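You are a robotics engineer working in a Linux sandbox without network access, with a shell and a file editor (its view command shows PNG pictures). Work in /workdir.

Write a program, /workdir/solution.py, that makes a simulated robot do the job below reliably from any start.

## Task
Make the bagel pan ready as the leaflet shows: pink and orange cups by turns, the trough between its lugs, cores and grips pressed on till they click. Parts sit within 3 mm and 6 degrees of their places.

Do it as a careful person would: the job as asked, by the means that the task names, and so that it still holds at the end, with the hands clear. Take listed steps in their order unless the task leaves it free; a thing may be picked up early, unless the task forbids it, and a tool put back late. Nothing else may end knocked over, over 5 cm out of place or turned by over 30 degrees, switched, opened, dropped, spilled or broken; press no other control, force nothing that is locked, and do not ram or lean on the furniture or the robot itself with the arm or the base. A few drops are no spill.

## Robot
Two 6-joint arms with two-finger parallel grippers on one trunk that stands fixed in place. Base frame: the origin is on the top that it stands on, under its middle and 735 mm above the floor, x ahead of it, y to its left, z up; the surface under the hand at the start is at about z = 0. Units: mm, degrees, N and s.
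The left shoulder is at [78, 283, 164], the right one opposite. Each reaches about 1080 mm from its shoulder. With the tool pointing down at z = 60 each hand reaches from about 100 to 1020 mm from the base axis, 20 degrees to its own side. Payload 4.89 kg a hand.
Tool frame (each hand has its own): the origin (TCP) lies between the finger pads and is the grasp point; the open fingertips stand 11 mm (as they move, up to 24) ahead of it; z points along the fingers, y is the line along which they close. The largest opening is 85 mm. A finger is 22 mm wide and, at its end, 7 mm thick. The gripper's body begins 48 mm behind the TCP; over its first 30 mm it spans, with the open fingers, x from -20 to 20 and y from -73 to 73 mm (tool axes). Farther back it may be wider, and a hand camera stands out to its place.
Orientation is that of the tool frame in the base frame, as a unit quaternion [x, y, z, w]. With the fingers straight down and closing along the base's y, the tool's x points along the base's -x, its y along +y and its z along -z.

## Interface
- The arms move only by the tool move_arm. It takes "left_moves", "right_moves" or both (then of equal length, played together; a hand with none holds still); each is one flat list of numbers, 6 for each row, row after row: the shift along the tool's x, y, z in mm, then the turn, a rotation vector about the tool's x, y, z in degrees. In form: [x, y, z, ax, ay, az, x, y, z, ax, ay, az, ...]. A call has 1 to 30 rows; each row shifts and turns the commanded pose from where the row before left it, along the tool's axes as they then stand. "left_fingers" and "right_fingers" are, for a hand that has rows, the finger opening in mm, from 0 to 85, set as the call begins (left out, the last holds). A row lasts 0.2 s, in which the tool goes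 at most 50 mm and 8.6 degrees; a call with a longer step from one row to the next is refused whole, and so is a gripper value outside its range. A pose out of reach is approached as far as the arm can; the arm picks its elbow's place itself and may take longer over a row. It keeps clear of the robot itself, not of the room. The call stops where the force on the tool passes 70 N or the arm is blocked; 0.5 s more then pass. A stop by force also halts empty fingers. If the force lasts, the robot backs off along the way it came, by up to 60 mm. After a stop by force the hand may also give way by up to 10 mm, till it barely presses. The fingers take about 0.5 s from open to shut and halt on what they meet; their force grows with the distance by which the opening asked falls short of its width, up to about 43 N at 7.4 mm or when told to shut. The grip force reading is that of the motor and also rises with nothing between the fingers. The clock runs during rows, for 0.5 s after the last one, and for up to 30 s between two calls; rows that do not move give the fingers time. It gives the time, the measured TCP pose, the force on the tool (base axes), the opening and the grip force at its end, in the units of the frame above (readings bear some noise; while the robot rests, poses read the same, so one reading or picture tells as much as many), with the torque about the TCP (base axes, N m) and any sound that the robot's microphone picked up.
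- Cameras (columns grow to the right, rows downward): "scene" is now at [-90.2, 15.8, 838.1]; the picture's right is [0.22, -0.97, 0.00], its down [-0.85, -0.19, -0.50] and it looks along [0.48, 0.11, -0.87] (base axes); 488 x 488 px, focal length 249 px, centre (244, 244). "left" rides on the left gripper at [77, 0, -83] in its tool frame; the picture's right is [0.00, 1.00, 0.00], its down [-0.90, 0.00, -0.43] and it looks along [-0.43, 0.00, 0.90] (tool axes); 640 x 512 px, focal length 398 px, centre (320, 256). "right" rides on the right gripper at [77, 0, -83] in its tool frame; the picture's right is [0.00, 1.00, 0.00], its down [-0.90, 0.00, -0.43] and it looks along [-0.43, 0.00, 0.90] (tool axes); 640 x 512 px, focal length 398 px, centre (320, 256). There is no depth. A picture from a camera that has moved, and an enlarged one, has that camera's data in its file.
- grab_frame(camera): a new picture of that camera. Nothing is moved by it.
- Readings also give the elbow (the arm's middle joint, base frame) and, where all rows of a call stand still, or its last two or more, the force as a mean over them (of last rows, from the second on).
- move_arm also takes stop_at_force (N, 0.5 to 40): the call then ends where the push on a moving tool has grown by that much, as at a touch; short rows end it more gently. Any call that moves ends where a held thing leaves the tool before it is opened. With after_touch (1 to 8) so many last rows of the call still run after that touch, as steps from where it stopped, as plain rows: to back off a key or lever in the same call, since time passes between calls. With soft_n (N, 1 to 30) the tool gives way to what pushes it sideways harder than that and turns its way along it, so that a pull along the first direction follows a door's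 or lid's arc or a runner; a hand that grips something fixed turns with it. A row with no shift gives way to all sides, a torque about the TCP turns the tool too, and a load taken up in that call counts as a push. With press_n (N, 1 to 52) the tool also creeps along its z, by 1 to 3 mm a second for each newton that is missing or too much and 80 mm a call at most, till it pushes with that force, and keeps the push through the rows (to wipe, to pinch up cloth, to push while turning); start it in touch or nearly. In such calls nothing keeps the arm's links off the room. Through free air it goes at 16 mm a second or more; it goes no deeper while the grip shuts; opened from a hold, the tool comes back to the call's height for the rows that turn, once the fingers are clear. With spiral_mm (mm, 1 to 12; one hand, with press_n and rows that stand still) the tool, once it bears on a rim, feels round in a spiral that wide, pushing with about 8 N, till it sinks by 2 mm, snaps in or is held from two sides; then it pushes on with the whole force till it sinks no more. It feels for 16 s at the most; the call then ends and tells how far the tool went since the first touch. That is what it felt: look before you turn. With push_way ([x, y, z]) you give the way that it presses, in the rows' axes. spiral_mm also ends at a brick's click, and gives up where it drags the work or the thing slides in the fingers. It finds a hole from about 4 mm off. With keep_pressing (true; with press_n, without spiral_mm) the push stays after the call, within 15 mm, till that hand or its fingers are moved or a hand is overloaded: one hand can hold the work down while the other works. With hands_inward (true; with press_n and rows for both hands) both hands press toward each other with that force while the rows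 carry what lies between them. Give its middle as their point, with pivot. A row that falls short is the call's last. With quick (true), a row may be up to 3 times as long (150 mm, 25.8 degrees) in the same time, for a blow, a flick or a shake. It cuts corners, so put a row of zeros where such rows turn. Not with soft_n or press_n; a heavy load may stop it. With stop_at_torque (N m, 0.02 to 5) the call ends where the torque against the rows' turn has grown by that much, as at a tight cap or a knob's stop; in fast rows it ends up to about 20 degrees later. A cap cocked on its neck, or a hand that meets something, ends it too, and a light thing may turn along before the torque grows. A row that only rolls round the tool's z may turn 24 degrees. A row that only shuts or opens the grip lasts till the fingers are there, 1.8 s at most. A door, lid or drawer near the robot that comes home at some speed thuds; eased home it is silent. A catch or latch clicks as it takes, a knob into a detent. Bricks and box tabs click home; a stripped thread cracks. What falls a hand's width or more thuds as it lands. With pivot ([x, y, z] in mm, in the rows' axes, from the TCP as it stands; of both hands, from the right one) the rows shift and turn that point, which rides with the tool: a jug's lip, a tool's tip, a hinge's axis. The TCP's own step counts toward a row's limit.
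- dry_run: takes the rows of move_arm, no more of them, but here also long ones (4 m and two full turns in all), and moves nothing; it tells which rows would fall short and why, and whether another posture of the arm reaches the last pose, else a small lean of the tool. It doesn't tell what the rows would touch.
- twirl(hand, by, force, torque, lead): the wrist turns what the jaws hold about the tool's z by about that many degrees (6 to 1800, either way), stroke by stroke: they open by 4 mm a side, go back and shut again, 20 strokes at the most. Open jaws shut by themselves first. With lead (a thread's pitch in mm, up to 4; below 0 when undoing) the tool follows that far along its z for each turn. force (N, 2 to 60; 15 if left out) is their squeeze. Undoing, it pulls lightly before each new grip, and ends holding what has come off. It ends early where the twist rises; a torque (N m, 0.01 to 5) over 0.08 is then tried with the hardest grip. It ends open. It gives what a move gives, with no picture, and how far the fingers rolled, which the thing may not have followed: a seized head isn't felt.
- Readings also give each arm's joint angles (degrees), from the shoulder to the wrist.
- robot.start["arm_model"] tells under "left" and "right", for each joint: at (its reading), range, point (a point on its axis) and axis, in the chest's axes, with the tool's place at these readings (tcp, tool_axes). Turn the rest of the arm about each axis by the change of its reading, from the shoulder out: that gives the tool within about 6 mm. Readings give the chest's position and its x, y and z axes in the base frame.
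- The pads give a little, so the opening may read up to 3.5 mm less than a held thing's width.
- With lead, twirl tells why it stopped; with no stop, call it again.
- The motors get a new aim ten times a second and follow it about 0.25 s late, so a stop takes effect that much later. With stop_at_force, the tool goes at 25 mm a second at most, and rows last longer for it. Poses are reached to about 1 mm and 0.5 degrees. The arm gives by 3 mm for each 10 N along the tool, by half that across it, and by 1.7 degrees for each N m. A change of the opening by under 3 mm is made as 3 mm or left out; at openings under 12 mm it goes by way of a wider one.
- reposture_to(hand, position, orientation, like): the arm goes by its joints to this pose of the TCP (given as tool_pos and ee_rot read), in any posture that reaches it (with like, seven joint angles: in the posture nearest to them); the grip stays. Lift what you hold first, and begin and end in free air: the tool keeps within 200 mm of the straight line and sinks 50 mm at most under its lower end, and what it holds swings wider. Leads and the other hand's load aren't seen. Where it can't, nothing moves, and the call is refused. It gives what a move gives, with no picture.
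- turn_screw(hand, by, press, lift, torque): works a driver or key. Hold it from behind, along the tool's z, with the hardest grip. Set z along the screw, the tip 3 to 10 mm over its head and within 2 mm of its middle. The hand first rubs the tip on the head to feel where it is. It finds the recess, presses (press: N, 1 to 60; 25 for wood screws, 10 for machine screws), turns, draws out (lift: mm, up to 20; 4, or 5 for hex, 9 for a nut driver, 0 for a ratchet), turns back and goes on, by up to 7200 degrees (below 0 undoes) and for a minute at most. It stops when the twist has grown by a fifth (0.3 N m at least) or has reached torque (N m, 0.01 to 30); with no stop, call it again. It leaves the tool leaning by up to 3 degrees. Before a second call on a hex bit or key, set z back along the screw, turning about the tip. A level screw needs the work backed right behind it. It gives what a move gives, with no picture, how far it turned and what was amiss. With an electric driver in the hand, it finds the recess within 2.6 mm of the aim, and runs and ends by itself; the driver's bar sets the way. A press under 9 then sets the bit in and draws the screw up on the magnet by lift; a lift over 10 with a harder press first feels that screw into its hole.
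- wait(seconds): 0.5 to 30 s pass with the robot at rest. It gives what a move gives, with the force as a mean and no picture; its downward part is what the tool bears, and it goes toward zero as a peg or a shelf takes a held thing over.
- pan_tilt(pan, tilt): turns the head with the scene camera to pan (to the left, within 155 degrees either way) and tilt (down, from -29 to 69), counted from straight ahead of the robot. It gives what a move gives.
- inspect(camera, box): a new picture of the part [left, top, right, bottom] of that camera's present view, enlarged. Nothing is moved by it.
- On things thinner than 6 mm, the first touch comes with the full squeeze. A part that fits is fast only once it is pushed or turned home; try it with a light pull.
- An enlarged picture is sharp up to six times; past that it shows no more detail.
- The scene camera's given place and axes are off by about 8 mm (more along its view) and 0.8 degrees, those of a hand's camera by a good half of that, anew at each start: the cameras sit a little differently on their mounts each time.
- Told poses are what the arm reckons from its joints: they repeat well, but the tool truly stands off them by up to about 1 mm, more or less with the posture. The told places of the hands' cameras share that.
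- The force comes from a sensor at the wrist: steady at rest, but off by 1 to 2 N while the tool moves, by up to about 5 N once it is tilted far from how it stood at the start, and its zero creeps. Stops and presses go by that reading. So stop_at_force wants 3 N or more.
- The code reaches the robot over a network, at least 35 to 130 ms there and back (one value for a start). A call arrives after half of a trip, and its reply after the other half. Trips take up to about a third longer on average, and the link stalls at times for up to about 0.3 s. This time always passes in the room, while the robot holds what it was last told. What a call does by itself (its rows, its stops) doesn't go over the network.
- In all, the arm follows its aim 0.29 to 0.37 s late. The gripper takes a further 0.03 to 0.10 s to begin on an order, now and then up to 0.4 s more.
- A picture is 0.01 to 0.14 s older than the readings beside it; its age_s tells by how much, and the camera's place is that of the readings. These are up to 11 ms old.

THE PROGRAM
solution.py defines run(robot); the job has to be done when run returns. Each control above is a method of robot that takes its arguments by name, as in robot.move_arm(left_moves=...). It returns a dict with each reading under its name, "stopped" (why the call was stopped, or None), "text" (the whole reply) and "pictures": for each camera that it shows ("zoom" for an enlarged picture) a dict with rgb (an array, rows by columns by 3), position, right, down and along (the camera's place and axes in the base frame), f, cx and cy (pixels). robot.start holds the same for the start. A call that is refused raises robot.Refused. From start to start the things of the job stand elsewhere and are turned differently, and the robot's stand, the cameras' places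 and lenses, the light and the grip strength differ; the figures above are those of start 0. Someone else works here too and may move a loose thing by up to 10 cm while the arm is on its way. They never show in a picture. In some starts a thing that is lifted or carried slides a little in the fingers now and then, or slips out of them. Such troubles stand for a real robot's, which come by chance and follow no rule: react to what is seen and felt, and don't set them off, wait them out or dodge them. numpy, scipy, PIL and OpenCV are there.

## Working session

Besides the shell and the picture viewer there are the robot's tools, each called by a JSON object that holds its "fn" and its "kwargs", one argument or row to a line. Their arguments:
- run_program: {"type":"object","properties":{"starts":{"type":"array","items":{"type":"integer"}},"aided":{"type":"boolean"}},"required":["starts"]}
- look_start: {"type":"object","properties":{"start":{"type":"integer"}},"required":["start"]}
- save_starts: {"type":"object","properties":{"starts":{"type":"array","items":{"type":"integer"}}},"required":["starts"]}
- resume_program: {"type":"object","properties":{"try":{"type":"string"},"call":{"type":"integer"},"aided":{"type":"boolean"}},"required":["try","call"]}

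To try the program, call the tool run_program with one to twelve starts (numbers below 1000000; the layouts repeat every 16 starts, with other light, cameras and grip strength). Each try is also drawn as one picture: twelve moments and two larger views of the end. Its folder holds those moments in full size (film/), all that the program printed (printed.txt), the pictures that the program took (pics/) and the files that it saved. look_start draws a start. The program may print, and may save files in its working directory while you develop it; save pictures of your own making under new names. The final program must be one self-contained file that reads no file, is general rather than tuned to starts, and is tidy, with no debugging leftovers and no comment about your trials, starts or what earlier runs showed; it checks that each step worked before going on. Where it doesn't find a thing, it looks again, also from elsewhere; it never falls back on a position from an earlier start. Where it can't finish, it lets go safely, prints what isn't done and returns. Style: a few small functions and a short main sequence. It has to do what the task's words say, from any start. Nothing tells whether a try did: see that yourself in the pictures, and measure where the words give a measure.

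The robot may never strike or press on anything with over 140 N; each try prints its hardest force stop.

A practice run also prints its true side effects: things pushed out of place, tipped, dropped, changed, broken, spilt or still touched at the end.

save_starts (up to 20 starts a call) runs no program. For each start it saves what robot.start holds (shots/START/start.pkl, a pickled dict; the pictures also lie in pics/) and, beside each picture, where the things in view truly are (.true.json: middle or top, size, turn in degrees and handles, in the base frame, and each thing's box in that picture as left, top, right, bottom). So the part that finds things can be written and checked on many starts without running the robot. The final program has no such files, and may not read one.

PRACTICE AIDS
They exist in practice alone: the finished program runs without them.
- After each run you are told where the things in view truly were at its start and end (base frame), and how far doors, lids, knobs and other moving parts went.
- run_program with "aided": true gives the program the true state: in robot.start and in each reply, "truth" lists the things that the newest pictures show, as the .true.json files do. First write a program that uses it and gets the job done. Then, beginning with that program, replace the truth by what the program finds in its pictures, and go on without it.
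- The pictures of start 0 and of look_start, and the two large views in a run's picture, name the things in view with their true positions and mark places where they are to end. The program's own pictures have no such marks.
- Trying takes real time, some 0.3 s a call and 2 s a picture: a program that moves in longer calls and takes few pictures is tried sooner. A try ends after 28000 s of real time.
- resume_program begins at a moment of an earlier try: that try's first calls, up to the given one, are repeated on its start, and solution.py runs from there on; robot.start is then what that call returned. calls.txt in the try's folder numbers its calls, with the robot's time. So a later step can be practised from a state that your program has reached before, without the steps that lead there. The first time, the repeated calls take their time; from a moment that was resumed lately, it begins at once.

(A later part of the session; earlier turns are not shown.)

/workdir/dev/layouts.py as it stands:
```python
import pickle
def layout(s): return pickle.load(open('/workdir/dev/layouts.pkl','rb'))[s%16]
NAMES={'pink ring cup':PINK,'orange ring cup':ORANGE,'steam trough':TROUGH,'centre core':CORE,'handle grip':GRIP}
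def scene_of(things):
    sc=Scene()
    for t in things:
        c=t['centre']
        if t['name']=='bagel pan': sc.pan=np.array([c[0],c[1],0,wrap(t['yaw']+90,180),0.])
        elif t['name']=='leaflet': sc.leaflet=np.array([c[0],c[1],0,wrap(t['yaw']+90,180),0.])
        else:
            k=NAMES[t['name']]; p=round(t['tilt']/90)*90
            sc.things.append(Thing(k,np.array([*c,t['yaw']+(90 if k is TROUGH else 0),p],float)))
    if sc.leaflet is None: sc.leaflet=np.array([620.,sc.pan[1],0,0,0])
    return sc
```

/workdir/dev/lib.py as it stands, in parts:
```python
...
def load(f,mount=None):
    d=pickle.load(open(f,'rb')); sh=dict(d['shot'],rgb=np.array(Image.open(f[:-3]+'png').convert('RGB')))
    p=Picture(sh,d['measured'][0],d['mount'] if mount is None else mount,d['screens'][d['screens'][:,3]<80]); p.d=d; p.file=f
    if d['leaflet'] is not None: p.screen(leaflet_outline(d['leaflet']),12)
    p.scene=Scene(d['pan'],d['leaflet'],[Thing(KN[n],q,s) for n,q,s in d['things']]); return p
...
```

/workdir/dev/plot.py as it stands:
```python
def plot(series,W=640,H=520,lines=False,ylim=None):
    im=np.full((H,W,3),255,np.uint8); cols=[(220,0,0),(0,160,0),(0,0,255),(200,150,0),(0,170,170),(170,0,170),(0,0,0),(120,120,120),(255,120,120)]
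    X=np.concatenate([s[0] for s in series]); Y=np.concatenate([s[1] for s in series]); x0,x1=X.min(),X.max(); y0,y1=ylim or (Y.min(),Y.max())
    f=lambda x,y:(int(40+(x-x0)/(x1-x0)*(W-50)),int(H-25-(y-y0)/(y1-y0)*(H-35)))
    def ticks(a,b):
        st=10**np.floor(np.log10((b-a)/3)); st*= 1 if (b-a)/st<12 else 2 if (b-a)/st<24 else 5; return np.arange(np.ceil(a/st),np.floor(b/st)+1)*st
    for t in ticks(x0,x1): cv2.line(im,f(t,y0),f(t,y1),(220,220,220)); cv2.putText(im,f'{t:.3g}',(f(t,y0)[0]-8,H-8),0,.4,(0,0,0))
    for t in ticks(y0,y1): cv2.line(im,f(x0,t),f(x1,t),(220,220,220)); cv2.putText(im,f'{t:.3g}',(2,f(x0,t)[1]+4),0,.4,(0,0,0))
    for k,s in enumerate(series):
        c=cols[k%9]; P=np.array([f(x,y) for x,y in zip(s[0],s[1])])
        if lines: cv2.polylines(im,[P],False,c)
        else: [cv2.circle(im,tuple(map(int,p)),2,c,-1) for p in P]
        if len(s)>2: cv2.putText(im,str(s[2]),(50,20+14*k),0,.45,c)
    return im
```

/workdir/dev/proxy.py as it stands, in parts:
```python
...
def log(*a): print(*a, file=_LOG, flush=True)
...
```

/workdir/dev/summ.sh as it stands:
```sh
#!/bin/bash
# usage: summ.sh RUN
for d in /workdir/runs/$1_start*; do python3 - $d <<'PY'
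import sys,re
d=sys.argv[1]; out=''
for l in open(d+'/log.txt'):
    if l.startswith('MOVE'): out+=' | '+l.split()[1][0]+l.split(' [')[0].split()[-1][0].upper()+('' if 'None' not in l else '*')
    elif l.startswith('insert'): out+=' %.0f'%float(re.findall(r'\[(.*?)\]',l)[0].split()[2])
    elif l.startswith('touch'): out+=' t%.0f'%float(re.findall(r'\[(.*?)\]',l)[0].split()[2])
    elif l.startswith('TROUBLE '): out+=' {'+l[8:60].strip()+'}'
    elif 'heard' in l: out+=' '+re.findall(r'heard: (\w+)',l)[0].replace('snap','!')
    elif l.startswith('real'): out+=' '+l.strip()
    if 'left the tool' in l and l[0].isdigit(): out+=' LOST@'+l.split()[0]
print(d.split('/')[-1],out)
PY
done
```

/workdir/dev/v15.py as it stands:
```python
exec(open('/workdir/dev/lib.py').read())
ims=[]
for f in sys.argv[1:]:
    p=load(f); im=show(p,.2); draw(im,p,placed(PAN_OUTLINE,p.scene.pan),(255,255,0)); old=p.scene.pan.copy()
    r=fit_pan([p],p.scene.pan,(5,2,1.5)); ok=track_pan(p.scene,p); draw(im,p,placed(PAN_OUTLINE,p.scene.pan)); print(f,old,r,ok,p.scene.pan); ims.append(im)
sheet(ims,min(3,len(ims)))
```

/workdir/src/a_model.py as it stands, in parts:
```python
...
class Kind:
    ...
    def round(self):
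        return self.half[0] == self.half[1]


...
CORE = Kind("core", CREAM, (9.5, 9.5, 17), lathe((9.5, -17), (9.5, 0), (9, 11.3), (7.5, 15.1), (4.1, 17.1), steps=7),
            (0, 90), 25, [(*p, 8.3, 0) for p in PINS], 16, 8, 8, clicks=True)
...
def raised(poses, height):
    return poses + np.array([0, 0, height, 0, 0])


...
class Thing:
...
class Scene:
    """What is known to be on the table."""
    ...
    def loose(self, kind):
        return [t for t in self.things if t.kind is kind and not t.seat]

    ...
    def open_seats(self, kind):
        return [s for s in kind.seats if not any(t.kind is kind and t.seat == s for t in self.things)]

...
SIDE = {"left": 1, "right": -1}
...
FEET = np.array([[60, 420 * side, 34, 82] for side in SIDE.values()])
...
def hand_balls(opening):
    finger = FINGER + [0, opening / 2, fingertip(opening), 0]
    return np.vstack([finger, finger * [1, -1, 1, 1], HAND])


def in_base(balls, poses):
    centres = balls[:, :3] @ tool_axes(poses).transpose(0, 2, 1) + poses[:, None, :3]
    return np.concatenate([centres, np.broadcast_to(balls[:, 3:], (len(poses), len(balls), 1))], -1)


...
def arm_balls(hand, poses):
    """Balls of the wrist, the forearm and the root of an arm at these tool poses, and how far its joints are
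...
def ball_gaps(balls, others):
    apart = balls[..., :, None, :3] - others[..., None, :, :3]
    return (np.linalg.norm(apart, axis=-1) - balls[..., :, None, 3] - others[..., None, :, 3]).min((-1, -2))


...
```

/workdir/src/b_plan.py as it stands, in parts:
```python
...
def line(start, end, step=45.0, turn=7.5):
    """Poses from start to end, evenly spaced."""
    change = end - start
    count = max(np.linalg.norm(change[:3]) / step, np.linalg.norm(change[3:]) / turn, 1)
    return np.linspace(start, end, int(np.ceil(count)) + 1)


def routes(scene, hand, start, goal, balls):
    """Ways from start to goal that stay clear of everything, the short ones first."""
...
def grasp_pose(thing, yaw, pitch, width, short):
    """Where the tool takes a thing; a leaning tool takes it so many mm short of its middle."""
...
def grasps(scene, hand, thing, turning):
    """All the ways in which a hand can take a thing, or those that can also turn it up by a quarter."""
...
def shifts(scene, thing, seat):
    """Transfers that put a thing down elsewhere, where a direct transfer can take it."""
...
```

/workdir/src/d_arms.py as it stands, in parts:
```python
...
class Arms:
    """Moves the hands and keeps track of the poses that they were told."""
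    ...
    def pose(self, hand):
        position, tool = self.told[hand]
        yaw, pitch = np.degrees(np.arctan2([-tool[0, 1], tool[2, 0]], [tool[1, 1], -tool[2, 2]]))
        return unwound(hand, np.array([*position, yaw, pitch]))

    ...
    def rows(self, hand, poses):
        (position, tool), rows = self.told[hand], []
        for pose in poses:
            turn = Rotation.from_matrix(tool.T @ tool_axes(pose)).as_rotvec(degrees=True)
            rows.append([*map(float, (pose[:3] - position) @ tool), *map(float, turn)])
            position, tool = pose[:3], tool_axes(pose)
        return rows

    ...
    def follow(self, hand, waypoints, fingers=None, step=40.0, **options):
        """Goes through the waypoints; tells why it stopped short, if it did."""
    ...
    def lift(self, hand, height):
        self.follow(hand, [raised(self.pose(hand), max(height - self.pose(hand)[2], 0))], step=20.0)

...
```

```bash
cd /workdir; dev/summ.sh 023 | cut -c1-900
```

```text
023_start12  | tR {the trough is not where it was} | tR 0 | pL 18 | pL 18 | pL 24 23 23 24 24 23 22 25 {the pink cup does not go onto its seat} | pL 18 | oL 17 | oL 17 | oL 17 | cR 2 ! | cR 1 ! | cR 2 ! | cR 1 ! | cR* | cR* | cR 1 ! | cR* | cR* | cL 1 ! | gR 1 ! | gL 1 ! real 1230 cpu 37
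023_start13  | tR 0 | pL 18 | pL 18 | pL 18 | oL 18 | oL 17 | oL 17 | cR {the fingers did not get hold of the core} | cR 1 ! | cR 1 ! | cR 2 ! | cR 1 ! | cR 1 ! | cR* | cR 2 ! | gR 2 ! | gR 2 ! real 888 cpu 30
023_start14  | tR 6 0 | pL 17 | pL 17 | pL 17 | oL 18 | oL 17 | oL 18 | cR 1 ! | cR 2 ! | cR 1 ! | cR 2 ! | cR 1 ! | cR 1 ! | gR 1 ! | gR* | gR* | gR 1 ! real 919 cpu 29
023_start15  | tR 0 | pL 17 | pL 18 | pL 18 | oL 17 | oL 17 | oL 18 | cR 1 ! | cR 1 ! | cR 1 ! | cR 1 ! | cR* | cR {the arm fell short} {no pink cup is where a hand can take it} {no pink cup is where a hand can take it} {no pink cup is where a hand can take it} {no pink cup is where a hand can take it} real 1524 cpu 686
023_start36  | tR 7 0 | pL 18 | pL 18 | pL 17 | oL 17 | oL 17 | oL 18 | cR 2 ! | cR 1 ! | cR 1 ! | cR 1 ! | cR 1 ! | cR* {the core is not where it was} | cL* | cR 2 ! | gR 1 ! | gR 1 ! real 918 cpu 33
023_start37  | tR 6 -0 | pL 17 | pL 17 | pL 17 | oL {the fingers did not get hold of the orange cup} | oL 17 | oL 17 | oL {the orange cup is not where it was} | oL 17 | cR 1 ! | cR 1 ! | cR 12 1 ! | cR 14 13 16 3 ! | cR {the fingers did not get hold of the core} | cR* | cR 1 ! | cR 1 ! | gR 4 ! | gR 1 ! real 984 cpu 33
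023_start40  | tR 7 0 | pL 17 | pL 17 | pL 17 | oL {the orange cup is not where it was} | oL 17 | oL 17 | oL 18 | cR 1 ! | cR 2 ! | cR 2 ! | cR 1 ! | cR 2 ! | cL* | cR 2 ! | gR 1 ! | gR* | gR* | gR 1 ! real 1070 cpu 37
023_start43  | tR 7 6 7 6 7 7 6 6 {the trough does not go onto its seat} | tR 0 | pL 17 | pL 18 | pL 18 | oL 18 | oL 18 | oL 18 | cR 1 ! | cR 1 ! | cR 1 ! | cR 1 ! | cR* | cR* | cR* | cR 1 ! {stopped in row 10 (right hand): the arm was blocked} {stopped in row 12 (right hand): the arm was blocked} {no core is where a hand can take it} {no core is where a hand can take it} real 968 cpu 32
```

```bash
cd /workdir && n=$(grep -n "TROUBLE0 the arm fell short\|TROUBLE the arm fell short" runs/023_start15/log.txt | head -1 | cut -d: -f1); sed -n "$((n-12)),$((n+40))p" runs/023_start15/log.txt | sed -E 's/ +/ /g' | cut -c1-230
```

```text
273 t399.4 right n3 {'right_fingers': 0.0} [395.0, -250.5, 40.2] F [-0.1, -0.1, 1.1] w 16.8 28.8
274 t400.9 right n4 {} [395.1, -250.8, 94.2] F [-0.4, -0.6, -0.3] w 16.8 29.0
276 t403.1 right n7 {} [313.3, -37.3, 94.5] F [0.3, -0.8, 0.0] w 16.8 29.0
277 look right [313.16 -37.72 94.29 1.43 0.03] centre core [314.0, -37.0, 71.0] yaw -94.0 tilt 0 rel [-0.75 0.33 23.5 ]
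279 t405.2 right n4 {} [421.2, -9.3, 93.6] F [-0.6, -0.3, -0.4] w 16.8 29.1
280 look right [420.64 -9.15 94.02 1.43 0.04] centre core [421.0, -9.0, 70.0] yaw -94.0 tilt 0 rel [ 0.14 0.4 23.6 ]
282 t407.5 right n5 {} [487.7, -69.8, 179.9] F [1.0, -0.1, 0.3] w 16.8 29.2
283 look right [487.54 -69.26 179.91 -0.06 25.02] centre core [478.0, -69.0, 159.0] yaw -95.0 tilt 25 rel [-0.07 0.66 23.05]
285 t409.8 right n5 {} [440.2, -30.1, 94.2] F [-0.1, -0.4, -0.5] w 16.8 28.3
286 look right [439.83 -29.54 94.2 1.46 -0.03] centre core [441.0, -30.0, 71.0] yaw -94.0 tilt 0 rel [-0.76 0.08 23.2 ]
287 t411.7 right n4 {} [442.4, -29.6, 81.7] F [0.7, -4.3, 28.1] w 16.8 28.9
288 t413.0 right n3 {} [437.6, -28.9, 82.3] F [1.6, -0.2, 1.1] w 16.8 29.1
TROUBLE0 the arm fell short
289 t414.1 right n2 {} [436.6, -29.5, 93.9] F [-0.5, -0.4, -0.2] w 16.8 28.4
291 t416.4 right n7 {} [394.6, -250.0, 94.1] F [-0.6, -0.1, -0.4] w 16.8 28.9
292 t418.1 right n5 {} [394.9, -250.3, 60.5] F [-0.1, -0.5, 0.4] w 16.8 28.9
293 t420.5 right n10 {'stop_at_force': 4} [395.5, -250.1, 40.5] F [-0.1, -0.5, -0.2] w 16.8 29.2 stopped in row 9 (right hand): the force on the tool changed by as much as was asked; the commanded pose now lies on the row's line, 
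294 t422.1 right n3 {'right_fingers': 26.0} [395.5, -250.1, 40.5] F [0.1, -0.2, 0.0] w 25.6 0.0
295 t423.6 right n4 {} [395.1, -249.8, 93.9] F [-1.0, -0.3, -0.2] w 25.6 0.1
296 t425.3 right n3 {'right_fingers': 85.0} [394.7, -249.9, 95.1] F [-0.6, 0.3, -0.3] w 85.3 0.0
297 look right [ 395.38 -250.01 94.11 1.49 -0.16] centre core [396.0, -250.0, 17.0] yaw -96.0 tilt 0 rel [-1.29 -0.45 78.1 ]
TROUBLE the arm fell short
299 t428.4 right n8 {'right_fingers': 85.0} [449.3, -27.7, 180.5] F [1.1, -0.5, 0.6] w 85.3 0.1
300 look right [449.25 -27.2 180.09 0.04 24.99] centre core [440.0, -29.0, 26.0] yaw -86.0 tilt 0 rel [-56.76 -1.04 144. ]
seated trough [-0.07 0.39 0. 0.14 0. ] 0.97 0.0
seated pink cup [-0.32 0.15 0. 1.55 0. ] 0.0 0.0
seated pink cup [-0.09 -0.83 0. 1.29 0. ] 0.0 0.0
seated pink cup [-0.02 0.27 0. 0.05 0. ] 0.0 0.0
seated orange cup [-0.08 -0.63 0. 0.54 0. ] 0.0 0.0
seated orange cup [-0.14 -0.04 0. 0.87 0. ] 0.0 0.0
seated orange cup [ 0.22 -0.34 0. 0.16 0. ] 0.0 0.0
TROUBLE no pink cup is where a hand can take it
302 t459.7 right n2 {'right_fingers': 85.0} [449.5, -26.9, 180.5] F [1.0, -0.4, 0.2] w 85.3 0.1
303 look right [449.24 -26.68 180.09 0.03 24.99] centre core [440.0, -29.0, 26.0] yaw -86.0 tilt 0 rel [-56.58 -2.15 144.08]
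seated trough [-0.08 0.38 0. 0.16 0. ] 0.97 0.0
TROUBLE no pink cup is where a hand can take it
305 t491.0 right n2 {'right_fingers': 85.0} [449.5, -26.9, 180.5] F [1.0, -0.6, 0.3] w 85.3 0.0
306 look right [449.33 -26.72 180.09 0.03 24.99] centre core [440.0, -29.0, 26.0] yaw -86.0 tilt 0 rel [-56.58 -2.15 144.08]
seated trough [-0.06 0.38 0. 0.17 0. ] 0.97 0.0
TROUBLE no pink cup is where a hand can take it
308 t522.4 right n2 {'right_fingers': 85.0} [449.6, -27.0, 180.5] F [1.0, -0.6, 0.7] w 85.3 0.1
309 look right [449.35 -26.72 180.09 -0.11 25.02] centre core [440.0, -29.0, 26.0] yaw -86.0 tilt 0 rel [-56.78 -2.16 144.01]
seated trough [-0.06 0.35 0. 0.18 0. ] 0.97 0.0
TROUBLE no pink cup is where a hand can take it
311 t555.5 right n11 {'right_fingers': 85.0} [370.0, -369.5, 298.9] F [0.1, 0.6, -0.1] w 85.3 0.0
313 t556.7 left n2 {'left_fingers': 85.0} [370.1, 370.2, 299.2] F [-0.3, -0.9, 0.9] w 84.8 0.0
315 t558.0 right n2 {'right_fingers': 85.0} [370.3, -370.0, 300.0] F [0.2, -0.4, -0.1] w 85.3 0.0
real 1524 cpu 686
```

```bash
cd /workdir && n=$(grep -n "^TROUBLE" runs/023_start43/log.txt | sed -n 3p | cut -d: -f1); sed -n "$((n-10)),$((n+40))p" runs/023_start43/log.txt | sed -E 's/ +/ /g' | grep -v seated | cut -c1-330
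```

```text
378 t535.4 right n4 {} [143.4, -46.8, 69.1] F [0.1, -3.0, 1.2] w 16.0 38.0
379 t539.5 right n18 {'stop_at_force': 8} [144.0, -46.2, 49.8] F [-1.4, -2.3, 2.2] w 18.3 37.6 stopped in row 17 (right hand): the force on the tool changed by as much as was asked; the commanded pose now lies on the row's line, as far along as 
insert core (0, 0) [ 0.68 0.41 1.2 -0.07 -0.02]
380 t541.6 right n9 {'stop_at_force': 22} [143.6, -46.3, 48.8] F [-1.2, -2.0, 2.6] w 18.3 38.1 heard: snap stopped in row 8 (right hand): the force on the tool changed by as much as was asked; the commanded pose now lies on the row's line, as far along as t
381 t543.1 right n3 {'right_fingers': 26.0} [144.7, -46.5, 48.5] F [-0.6, -2.5, 1.1] w 26.0 0.1
382 t544.7 right n4 {} [144.3, -46.6, 93.9] F [-1.0, -2.5, 0.6] w 26.0 0.0
383 t546.4 right n3 {'right_fingers': 85.0} [144.3, -46.6, 93.8] F [-1.0, -2.8, 0.9] w 85.3 0.1
384 look right [143.81 -46.39 94.18 0.46 9.98] centre core [140.0, -46.0, 26.0] yaw -75.0 tilt 0 rel [-7.52 0.59 67.52]
386 t549.5 right n10 {'right_fingers': 30.0} [173.4, -340.0, 82.6] F [-1.8, -6.8, 1.2] w 30.0 0.1 stops so far: 1 stopped in row 10 (right hand): the arm was blocked (arm near the robot's body); the commanded pose is now the measured one
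387 t551.4 right n6 {} [163.8, -257.2, 86.3] F [-1.1, -5.8, 0.7] w 30.0 0.1 stops so far: 1
TROUBLE stopped in row 10 (right hand): the arm was blocked (arm near the robot's body); the commanded pose is now the measured one
389 t553.8 right n8 {'right_fingers': 85.0} [269.9, -46.5, 180.3] F [-0.9, -4.3, 0.5] w 85.3 0.1 stops so far: 1
390 look right [269.83 -46.33 180.03 -0.07 24.99] centre core [260.0, -45.0, 26.0] yaw -99.0 tilt 0 rel [-56.13 1.59 144.07]
392 t557.9 right n12 {'right_fingers': 30.0} [189.6, -373.1, 88.4] F [-2.7, -7.2, 1.5] w 30.4 0.0 stops so far: 2 stopped in row 12 (right hand): the arm was blocked (arm near the robot's body); the commanded pose is now the measured one
393 t559.8 right n6 {} [219.5, -315.9, 110.4] F [-2.5, -6.3, 0.3] w 30.4 0.1 stops so far: 2
TROUBLE stopped in row 12 (right hand): the arm was blocked (arm near the robot's body); the commanded pose is now the measured one
395 t562.4 right n9 {'right_fingers': 85.0} [269.4, -45.8, 179.7] F [-1.2, -4.6, 1.0] w 85.3 0.1 stops so far: 2
396 look right [269.74 -45.89 179.85 -0.04 25.05] centre core [260.0, -45.0, 26.0] yaw -99.0 tilt 0 rel [-56.89 0.54 143.09]
TROUBLE no core is where a hand can take it
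398 t564.2 right n2 {'right_fingers': 85.0} [270.6, -46.0, 179.8] F [-1.2, -4.7, 1.1] w 85.3 0.0 stops so far: 2
399 look right [270.14 -45.93 179.88 -0.04 25.05] centre core [260.0, -45.0, 26.0] yaw -99.0 tilt 0 rel [-55.85 0.74 143.7 ]
TROUBLE no core is where a hand can take it
401 t567.7 right n10 {'right_fingers': 85.0} [370.3, -370.0, 300.6] F [0.1, -1.2, 0.8] w 85.3 0.0 stops so far: 2
403 t568.9 left n2 {'left_fingers': 85.0} [369.3, 369.8, 298.9] F [0.0, -0.9, -0.3] w 85.3 0.0 stops so far: 2
405 t570.1 right n2 {'right_fingers': 85.0} [370.3, -370.0, 300.5] F [0.3, -1.5, 0.5] w 85.3 0.0 stops so far: 2
real 968 cpu 32
```

```bash
cd /workdir && python3 dev/v15.py runs/023_start15/p277.pkl runs/023_start15/p280.pkl runs/023_start15/p283.pkl runs/023_start15/p286.pkl runs/023_start15/p300.pkl; grep "MOVE core" runs/023_start15/log.txt | tail -1
```

```text
runs/023_start15/p277.pkl [372.89 -40.56   0.    -2.54   0.  ] (array([374.24, -39.62,   0.  ,  -2.29,   0.  ]), np.float64(0.6032388663967612), np.float64(0.3512829131749661)) True [417.81 -69.04   0.   -92.33   0.  ]
runs/023_start15/p280.pkl [417.81 -69.04   0.   -92.33   0.  ] (array([417.8 , -69.58,   0.  , -92.3 ,   0.  ]), np.float64(0.07911392405063292), np.float64(0.11559622582843534)) False [417.81 -69.04   0.   -92.33   0.  ]
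runs/023_start15/p283.pkl [417.81 -69.04   0.   -92.33   0.  ] (array([418.69, -69.67,   0.  , -92.24,   0.  ]), np.float64(0.533678756476684), np.float64(0.5072103377767284)) True [ 379.57  -26.99    0.   -182.21    0.  ]
runs/023_start15/p286.pkl [ 379.57  -26.99    0.   -182.21    0.  ] (array([ 379.  ,  -27.14,    0.  , -182.18,    0.  ]), np.float64(0.18478260869565216), np.float64(0.7433646506527476)) True [ 379.57  -26.99    0.   -182.21    0.  ]
runs/023_start15/p300.pkl [ 379.57  -26.99    0.   -182.21    0.  ] (array([ 379.46,  -26.59,    0.  , -182.2 ,    0.  ]), np.float64(0.8393782383419689), np.float64(0.8230504169308123)) True [ 379.46  -26.59    0.   -182.2     0.  ]
MOVE core right [ 395.   -249.58   17.     88.55    0.  ] [ 395.   -249.58   40.14    0.      0.  ] -> [312.95 -37.9   25.3   90.     0.  ] [312.95 -37.9   48.44   1.45   0.  ] (-60, 0, 8.3, 0) 15
```

View /workdir/pics/a.png

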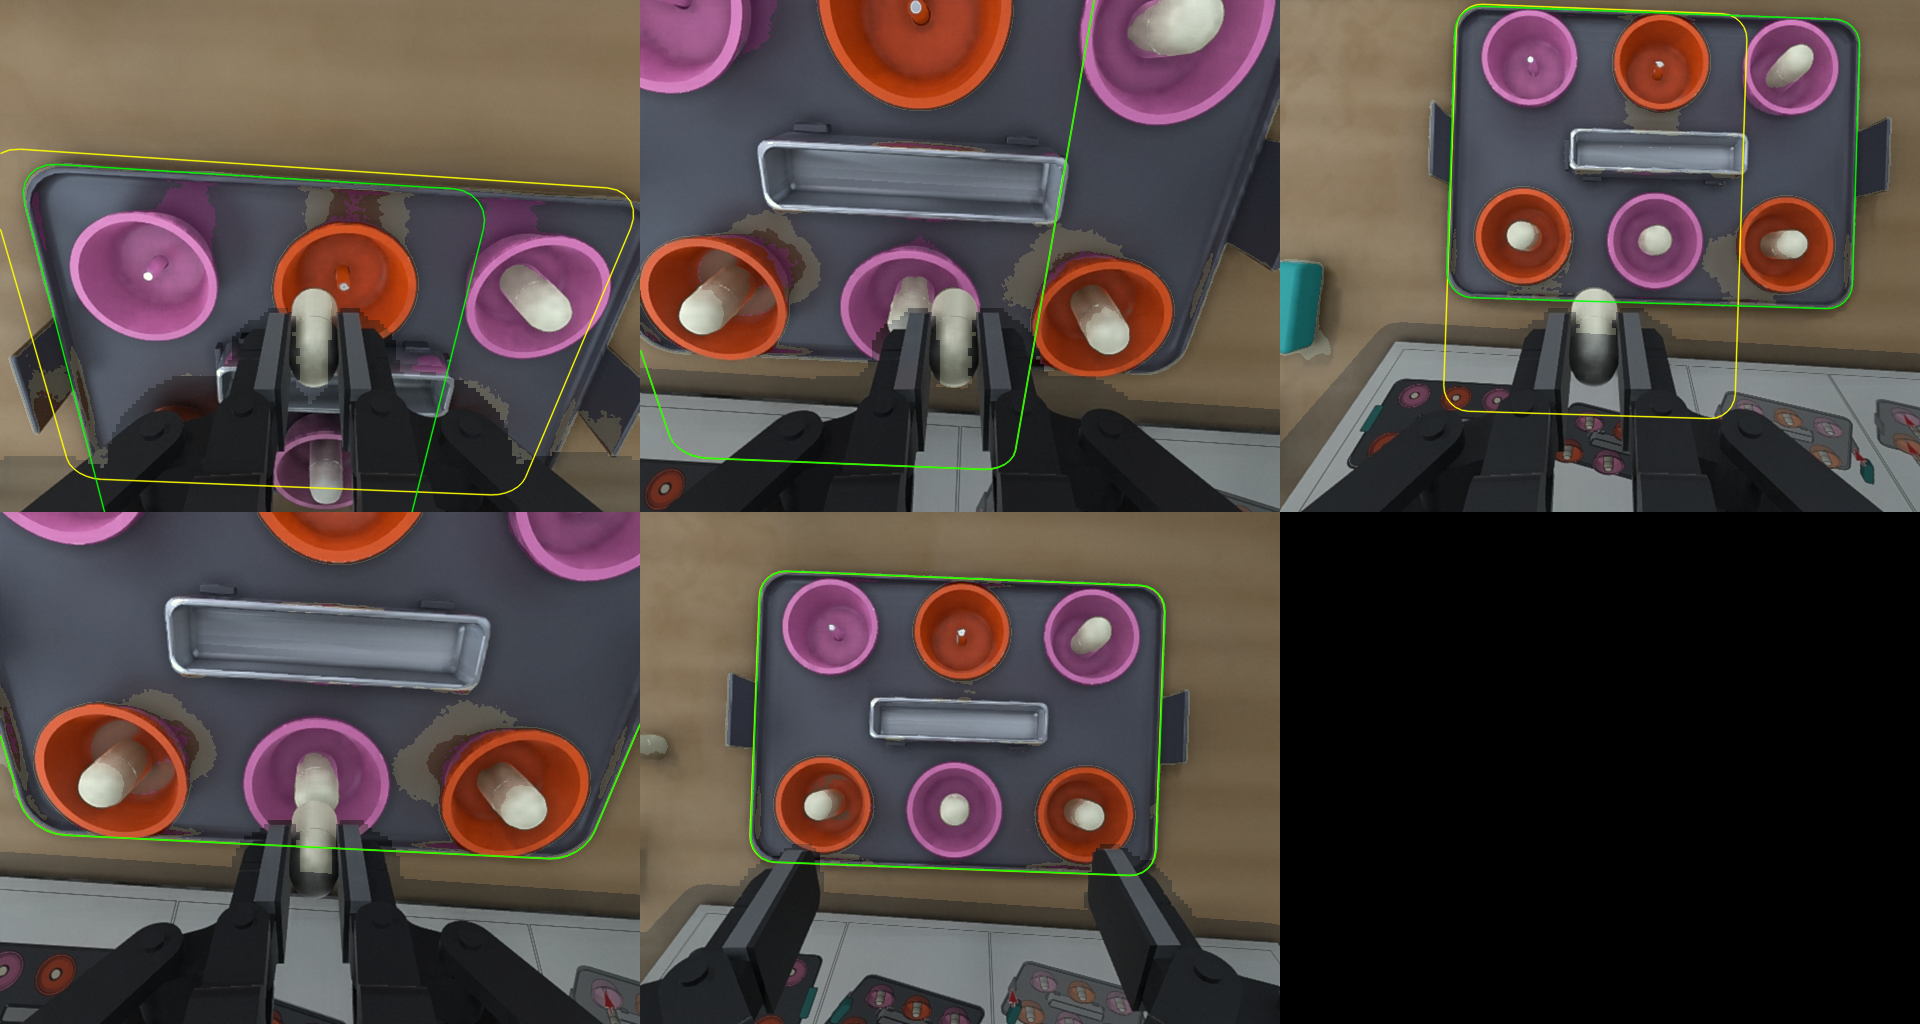

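```bash
cd /workdir && python3 - <<'EOF'
import pickle,glob,numpy as np
np.set_printoptions(suppress=True,precision=1)
for d in sorted(glob.glob('runs/023_*')):
    last=None;out=[]
    for f in sorted(glob.glob(d+'/p[0-9]*.pkl'),key=lambda f:int(f.split('/p')[-1][:-4]))[12:]:
        k=pickle.load(open(f,'rb'))
        if last is not None and np.linalg.norm((k['pan']-last[0])[[0,1,3]])>2: out.append((last[1][-8:-4],last[2][[2,4]],(k['pan']-last[0])[[0,1,3]]))
        last=(k['pan'].copy(),f,k['poses'][k['hand']])
    print(d,out)
EOF
grep -n "MOVE core\|dry" runs/023_start43/log.txt | tail -8 | cut -c1-250; ls runs/023_start43/film
```

```text
runs/023_start12 []
runs/023_start13 []
runs/023_start14 []
runs/023_start15 [('p253', array([ 83.8, -29.9]), array([ -6.1, -13.5,  -0.3])), ('p277', array([94.3,  0. ]), array([ 44.9, -28.5, -89.8])), ('p283', array([179.9,  25. ]), array([-38.2,  42. , -89.9]))]
runs/023_start36 []
runs/023_start37 []
runs/023_start40 []
runs/023_start43 [('p057', array([86.8, 20. ]), array([ 0.4,  2.9, -0.1])), ('p114', array([180.,  25.]), array([-0. , -2.4,  0.1]))]
248:MOVE core right [ 182.69 -311.02   17.     -1.12    0.  ] [ 189.24 -307.23   38.11   30.     30.  ] -> [ 259.75 -133.25   25.3   -30.      0.  ] [ 267.32 -133.1    46.41    1.12   30.  ] (60, -88, 8.3, 0) 49
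266:MOVE core right [ 126.06 -277.18   17.      0.5     0.  ] [ 128.01 -269.87   38.11   75.     30.  ] -> [260.02 -45.65  25.3  -15.     0.  ] [263.86 -39.13  46.41  59.5   30.  ] (60, 0, 8.3, 0) 56
284:MOVE core right [  53.5  -273.04   17.      4.3     0.  ] [  51.55 -265.73   38.11  105.     30.  ] -> [259.46  43.21  25.3  -60.     0.  ] [265.2   48.14  46.41  40.7   30.  ] (60, 88, 8.3, 0) 62
302:MOVE core right [ 143.33 -313.84   17.     10.49    0.  ] [ 150.21 -306.96   36.6    45.     40.  ] -> [ 140.22 -134.15   25.3     0.      0.  ] [ 148.24 -128.63   44.9    34.51   40.  ] (-60, -88, 8.3, 0) 62
320:MOVE core right [  68.83 -202.26    9.5   -94.23   90.  ] [  69.21 -197.09   29.44   85.77   20.  ] -> [ 270.  -250.     9.5  135.    90. ] [ 273.66 -253.66   29.44  -45.     20.  ] None 45
335:MOVE core right [ 267.39 -253.21    9.5   135.01   90.  ] [ 269.12 -251.48   27.66   45.01   10.  ] -> [ 270.  -250.     9.5   45.    90. ] [ 271.73 -251.73   27.66  -45.     10.  ] None 50
350:MOVE core right [ 270.46 -250.04    9.5    44.98   90.  ] [ 276.16 -244.34   29.4  -135.02  -30.  ] -> [ 270. -250.   17.  135.    0.] [ 284.07 -264.07   25.07  -45.     60.  ] None 38
365:MOVE core right [ 269.32 -250.23   17.    134.48    0.  ] [ 271.95 -250.23   39.91    0.     10.  ] -> [140.26 -46.27  25.3  135.     0.  ] [142.89 -46.25  48.21   0.52  10.  ] (-60, 0, 8.3, 0) 26
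00_0s.png
01_24s.png
02_61s.png
03_84s.png
04_109s.png
05_137s.png
06_183s.png
07_227s.png
08_286s.png
09_355s.png
10_464s.png
11_570s.png
```

```bash
cd /workdir && sed -n '384,392p' runs/023_start43/calls.txt | cut -c1-200; cat > dev/t2.py <<'EOF'
exec(open('/workdir/dev/lib.py').read())
p=load('runs/023_start43/p384.pkl'); sc=p.scene
th=sc.loose(CORE)[0]; print(th.pose)
seat=sc.open_seats(CORE)[0]
for h in SIDE:
    for turning in (True,False):
        print(h,turning,[(g.pose.round().tolist(),g.width,round(g.cost)) for g in grasps(sc,h,th,turning)[:8]])
def gaps(hand,poses,op=30):
    wrist,forearm,root,slack=arm_balls(hand,poses); end=np.concatenate([in_base(hand_balls(op),poses),wrist],1)
    return np.column_stack([poses,slack,ball_gaps(end,root),ball_gaps(end,FEET),ball_gaps(wrist,root),ball_gaps(forearm,root[:,:4]),ball_gaps(in_base(hand_balls(op),poses),forearm)]).round()
cur=p.d['poses']['right']
for m in list(zip(range(2),shifts(sc,th,seat))):
    g=m[1].grasp; print(g.hand,g.pose,m[1].target)
    r=next(routes(sc,g.hand,cur,g.above,hand_balls(85)),None); print(r)
    pts=[cur]+r
    print(gaps(g.hand,np.vstack([line(a,b,40,7.5) for a,b in zip(pts,pts[1:])])))
EOF
python3 dev/t2.py
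```

```text
384 546.4 s grab_frame
385 547.1 s dry_run
386 549.5 s move_arm
387 551.4 s move_arm
388 551.5 s dry_run
389 553.8 s move_arm
390 553.9 s grab_frame
391 555.0 s dry_run
392 557.9 s move_arm
[ 159.46 -392.91    9.5     2.68   90.  ]
left True []
left False []
right True []
right False [([177.0, -392.0, 27.0, 3.0, 50.0], 19.0, 90)]
right [ 177.04 -392.09   26.94    2.68   50.  ] [ 345.  -375.     9.5  -45.    90. ]
[array([ 177.04, -392.09,   80.94,    2.68,   50.  ])]
[[ 144.  -46.   94.    0.   10.  108.  172.  250.  172.  193.    4.]
 [ 148.  -85.   93.    1.   14.  115.  156.  217.  156.  174.    4.]
 [ 151. -123.   91.    1.   19.  110.  141.  186.  142.  159.    4.]
 [ 155. -162.   90.    1.   23.   97.  101.  157.  131.  147.    4.]
 [ 159. -200.   88.    1.   28.   86.   66.  130.  124.  138.    4.]
 [ 162. -238.   87.    2.   32.   79.   40.  101.  119.  132.    4.]
 [ 166. -277.   85.    2.   37.   75.   26.   71.  116.  128.    5.]
 [ 170. -315.   84.    2.   41.   73.   26.   45.  115.  127.    5.]
 [ 173. -354.   82.    2.   46.   74.   27.   27.  116.  128.    6.]
 [ 177. -392.   81.    3.   50.   78.   35.   20.  119.  131.    6.]]
right [ 177.04 -392.09   26.94    2.68   50.  ] [ 345.  -375.     9.5   90.    90. ]
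[array([ 177.04, -392.09,   80.94,    2.68,   50.  ])]
[[ 144.  -46.   94.    0.   10.  108.  172.  250.  172.  193.    4.]
 [ 148.  -85.   93.    1.   14.  115.  156.  217.  156.  174.    4.]
 [ 151. -123.   91.    1.   19.  110.  141.  186.  142.  159.    4.]
 [ 155. -162.   90.    1.   23.   97.  101.  157.  131.  147.    4.]
 [ 159. -200.   88.    1.   28.   86.   66.  130.  124.  138.    4.]
 [ 162. -238.   87.    2.   32.   79.   40.  101.  119.  132.    4.]
 [ 166. -277.   85.    2.   37.   75.   26.   71.  116.  128.    5.]
 [ 170. -315.   84.    2.   41.   73.   26.   45.  115.  127.    5.]
 [ 173. -354.   82.    2.   46.   74.   27.   27.  116.  128.    6.]
 [ 177. -392.   81.    3.   50.   78.   35.   20.  119.  131.    6.]]
```

View /workdir/runs/023_start43/film.png

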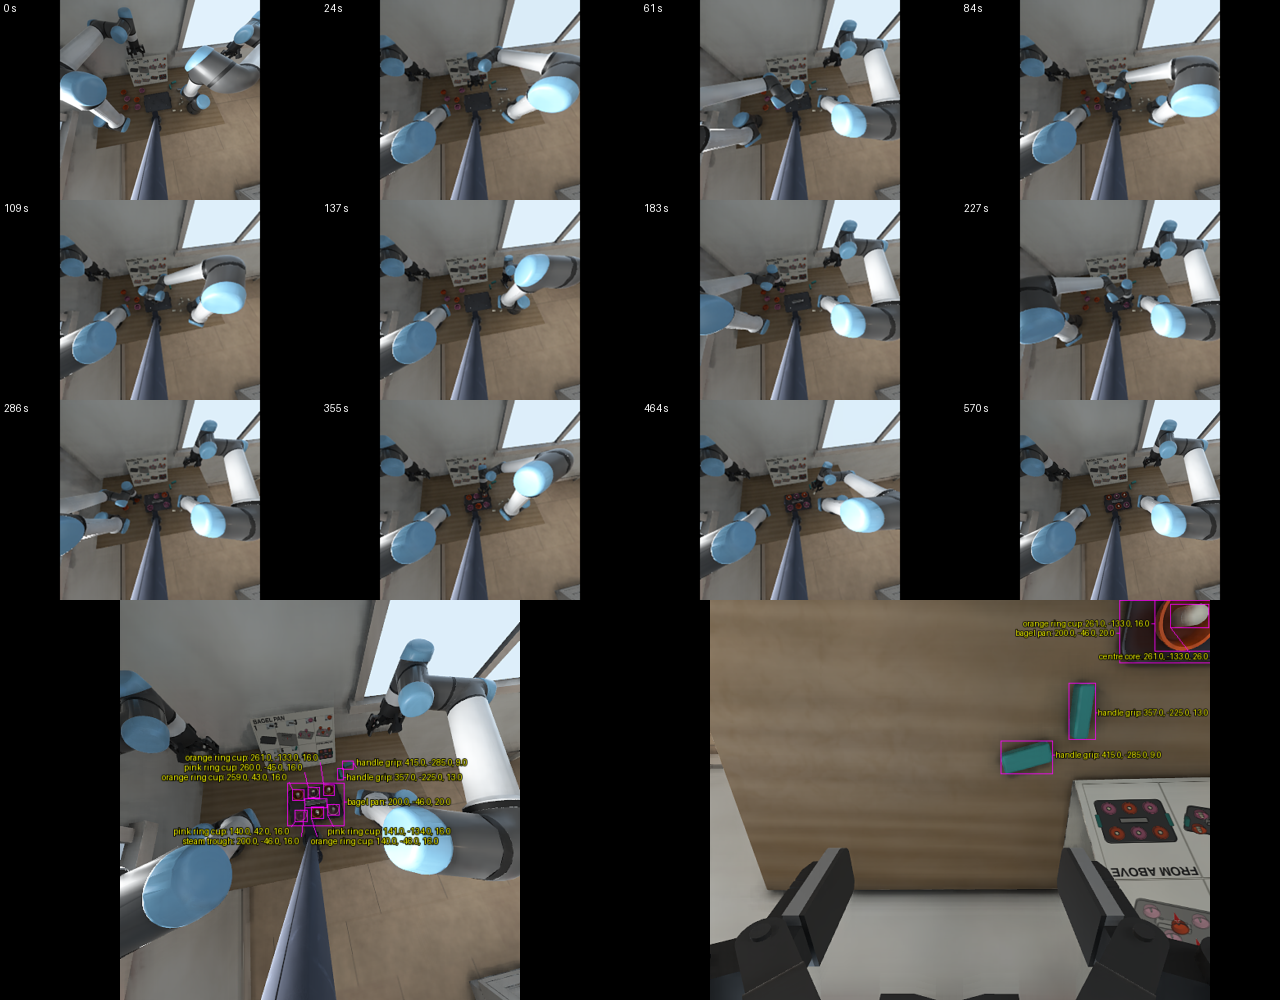

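```bash
cd /workdir && cat > dev/x_foot.py <<'EOF'

def gaps(hand, pose, op=30):
    poses = pose[None]
    wrist, forearm, root, slack = arm_balls(hand, poses); hb = in_base(hand_balls(op), poses)
    return np.r_[slack, ball_gaps(hb, root), ball_gaps(hb, FEET), ball_gaps(wrist, root), ball_gaps(forearm, root[:, :4])].round()

def run(robot):
    scene = Scene()
    robot.start['pictures'] = {h: robot.grab_frame(camera=h)['pictures'][h] for h in SIDE}
    r = robot.wait(seconds=0.5); r['pictures'] = robot.start['pictures']; robot.start = r
    arms = Arms(robot, scene); hand = 'right'
    arms.lift(hand, 120)
    th = Thing(CORE, np.array([159.5, -393, 9.5, 2.7, 90]))
    for yaw, pitch in [(2.7, 50), (2.7, 60), (2.7, 70), (20, 60), (-20, 60), (2.7, 40)]:
        g = raised(grasp_pose(th, yaw, pitch, 19, 6), 20)
        pre = raised(g, 20); pre[:2] += 110 * np.array([np.cos(np.radians(yaw)), np.sin(np.radians(yaw))])
        log('TRY', yaw, pitch, g)
        log(arms.follow(hand, [np.array([330, -330, 140, yaw, pitch]), pre], 30))
        path = arms.path(hand, [g], 10, 7.5)
        log(robot.dry_run(right_moves=sum(arms.rows(hand, path), []))['text'][:400])
        s = arms.follow(hand, [g], step=8.0)
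        log('RESULT', s, arms.pose(hand), gaps(hand, arms.pose(hand)), arms.reading['right_joint angles'])
        _Im.fromarray(robot.grab_frame(camera='scene')['pictures']['scene']['rgb']).save(f's{pitch}_{yaw:.0f}.png')
        if not s:
            s = arms.follow(hand, [raised(g, 34)], step=8.0)
            log('UP', s, arms.pose(hand), gaps(hand, arms.pose(hand)))
        arms.follow(hand, [pre])
EOF
cat src/a_model.py src/b_plan.py src/c_vision.py src/d_arms.py src/e_job.py dev/x_foot.py dev/proxy.py > solution.py
```

```text
(no output)
```

{"fn": "resume_program", "kwargs": {
  "try": "023_start43",
  "call": 384
}}

```text
start 43: the program ran to its end; ended at 599 s after 36 calls; force stops 0; side effects: none; picture: runs/024_start43/film.png
truly, at the start (base frame, mm): bagel pan middle [200.0, -46.0, 20.0], turned -90.0 degrees; pink ring cup middle [172.0, 178.0, 12.0], turned -114.0 degrees; orange ring cup middle [259.0, 179.0, 12.0], turned -90.0 degrees; pink ring cup middle [289.0, 284.0, 12.0], turned -97.0 degrees; orange ring cup middle [190.0, 305.0, 12.0], turned -65.0 degrees; pink ring cup middle [365.0, 113.0, 12.0], turned -68.0 degrees; orange ring cup middle [380.0, 325.0, 12.0], turned -70.0 degrees; steam trough middle [298.0, -355.0, 12.0], turned -96.0 degrees; centre core middle [69.0, -202.0, 10.0], turned -94.0 degrees; handle grip middle [415.0, -285.0, 9.0], turned 16.0 degrees; handle grip middle [357.0, -225.0, 13.0], turned -89.0 degrees; leaflet middle [542.0, -5.0, 133.0], turned -89.0 degrees
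truly, at the end (base frame, mm): bagel pan middle [200.0, -46.0, 20.0], turned -90.0 degrees; pink ring cup middle [141.0, -134.0, 16.0], turned -86.0 degrees; orange ring cup middle [259.0, 43.0, 16.0], turned -112.0 degrees; pink ring cup middle [140.0, 42.0, 16.0], turned -115.0 degrees; orange ring cup middle [140.0, -46.0, 16.0], turned -63.0 degrees; pink ring cup middle [260.0, -45.0, 16.0], turned -72.0 degrees; orange ring cup middle [261.0, -133.0, 16.0], turned -81.0 degrees; steam trough middle [200.0, -46.0, 16.0], turned -90.0 degrees; centre core middle [160.0, -393.0, 10.0], turned 3.0 degrees; handle grip middle [415.0, -285.0, 9.0], turned 16.0 degrees; handle grip middle [357.0, -225.0, 13.0], turned -89.0 degrees
```

```bash
cd /workdir && d=$(ls -d runs/024*); cat $d/log.txt | sed -E 's/ +/ /g' | cut -c1-260 | grep -v "^[0-9]* t[0-9]"
```

```text
TRY 2.7 50 [ 177.08 -392.17 46.94 2.7 50. ]
None
6 dry right hand would fall short: row 12 (row 12: the arm would meet the robot's body; short by 7.0 mm and 0.0 degrees; no clear posture reaches the last pose from here; it does with the tool turned by [-19.0, -1.0, 23.0] degrees about the base axes)
right hand would fall short: row 12 (row 12: the arm would meet the robot's body; short by 7.0 mm and 0.0 degrees; no clear posture reaches the last pose from here; it does with the tool turned by [-19.0, -1.0, 23.0] degrees about the base axes)
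RESULT the arm fell short [ 184.8 -391.4 48.9 2.87 49.96] [ 69. 40. 20. 111. 123.] [-18.4, -3.5, 0.0, 145.6, 94.2, 106.2, -13.9]
TRY 2.7 60 [ 178.59 -392.1 44.6 2.7 60. ]
stopped in row 5 (right hand): the arm was blocked (hand on something outside); the commanded pose is now the measured one
11 dry right hand would fall short: row 18 (row 18: the arm would meet the robot's body; short by 7.0 mm and 0.0 degrees; no clear posture reaches the last pose from here; it does with the tool turned by [-15.0, -1.0, 26.0] degrees about the base axes)
right hand would fall short: row 18 (row 18: the arm would meet the robot's body; short by 7.0 mm and 0.0 degrees; no clear posture reaches the last pose from here; it does with the tool turned by [-15.0, -1.0, 26.0] degrees about the base axes)
RESULT None [ 185. -389.5 48.5 2.66 59.58] [ 96. 54. 20. 133. 147.] [-16.7, 6.1, 0.0, 141.5, 89.4, 106.5, -10.2]
UP the arm fell short [ 185.1 -389.3 49.4 2.66 59.58] [ 97. 53. 20. 133. 147.]
TRY 2.7 70 [ 179.7 -392.05 41.59 2.7 70. ]
stopped in row 4 (right hand): the arm was blocked; the commanded pose is now the measured one
17 dry right hand would fall short: row 16 (row 16: the arm would meet the robot's body; short by 7.0 mm and 0.0 degrees; no clear posture reaches the last pose from here; it does with the tool turned by [-10.0, 0.0, 28.0] degrees about the base axes)
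right hand would fall short: row 16 (row 16: the arm would meet the robot's body; short by 7.0 mm and 0.0 degrees; no clear posture reaches the last pose from here; it does with the tool turned by [-10.0, 0.0, 28.0] degrees about the base axes)
RESULT the arm fell short [ 184.2 -387.9 47.9 2.32 69.95] [123. 51. 19. 155. 170.] [-15.6, 15.4, 0.0, 137.5, 84.0, 106.7, -6.4]
TRY 20 60 [ 177.46 -386.46 44.6 20. 60. ]
None
every row is in reach
RESULT None [ 177.86 -386.26 44.78 19.96 60.01] [ 89. 52. 16. 127. 141.] [-5.3, 6.7, 0.0, 142.3, 91.3, 111.6, -13.4]
UP the arm fell short [ 178.8 -385.7 46.2 19.85 60.02] [ 91. 52. 17. 129. 142.]
TRY -20 60 [ 177.46 -399.54 44.6 -20. 60. ]
None
28 dry right hand would fall short: row 11, 12 (row 11: the arm would meet the robot's body; short by 8.0 mm and 0.0 degrees; no clear posture reaches the last pose from here)
right hand would fall short: row 11, 12 (row 11: the arm would meet the robot's body; short by 8.0 mm and 0.0 degrees; no clear posture reaches the last pose from here)
RESULT the arm fell short [ 194.2 -405.7 48.7 -19.99 59.99] [ 98. 56. 23. 135. 148.] [-33.2, 6.4, 0.0, 141.1, 88.2, 101.6, -6.4]
TRY 2.7 40 [ 175.21 -392.26 48.56 2.7 40. ]
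None
33 dry right hand would fall short: row 12 (row 12: the arm would meet the robot's body; short by 9.0 mm and 0.0 degrees; no clear posture reaches the last pose from here)
right hand would fall short: row 12 (row 12: the arm would meet the robot's body; short by 9.0 mm and 0.0 degrees; no clear posture reaches the last pose from here)
RESULT the arm fell short [ 184.4 -392.4 50.7 2.86 39.77] [39. 16. 21. 87. 96.] [-21.3, -14.9, 0.0, 150.0, 97.9, 105.1, -19.1]
real 67 cpu 2
```

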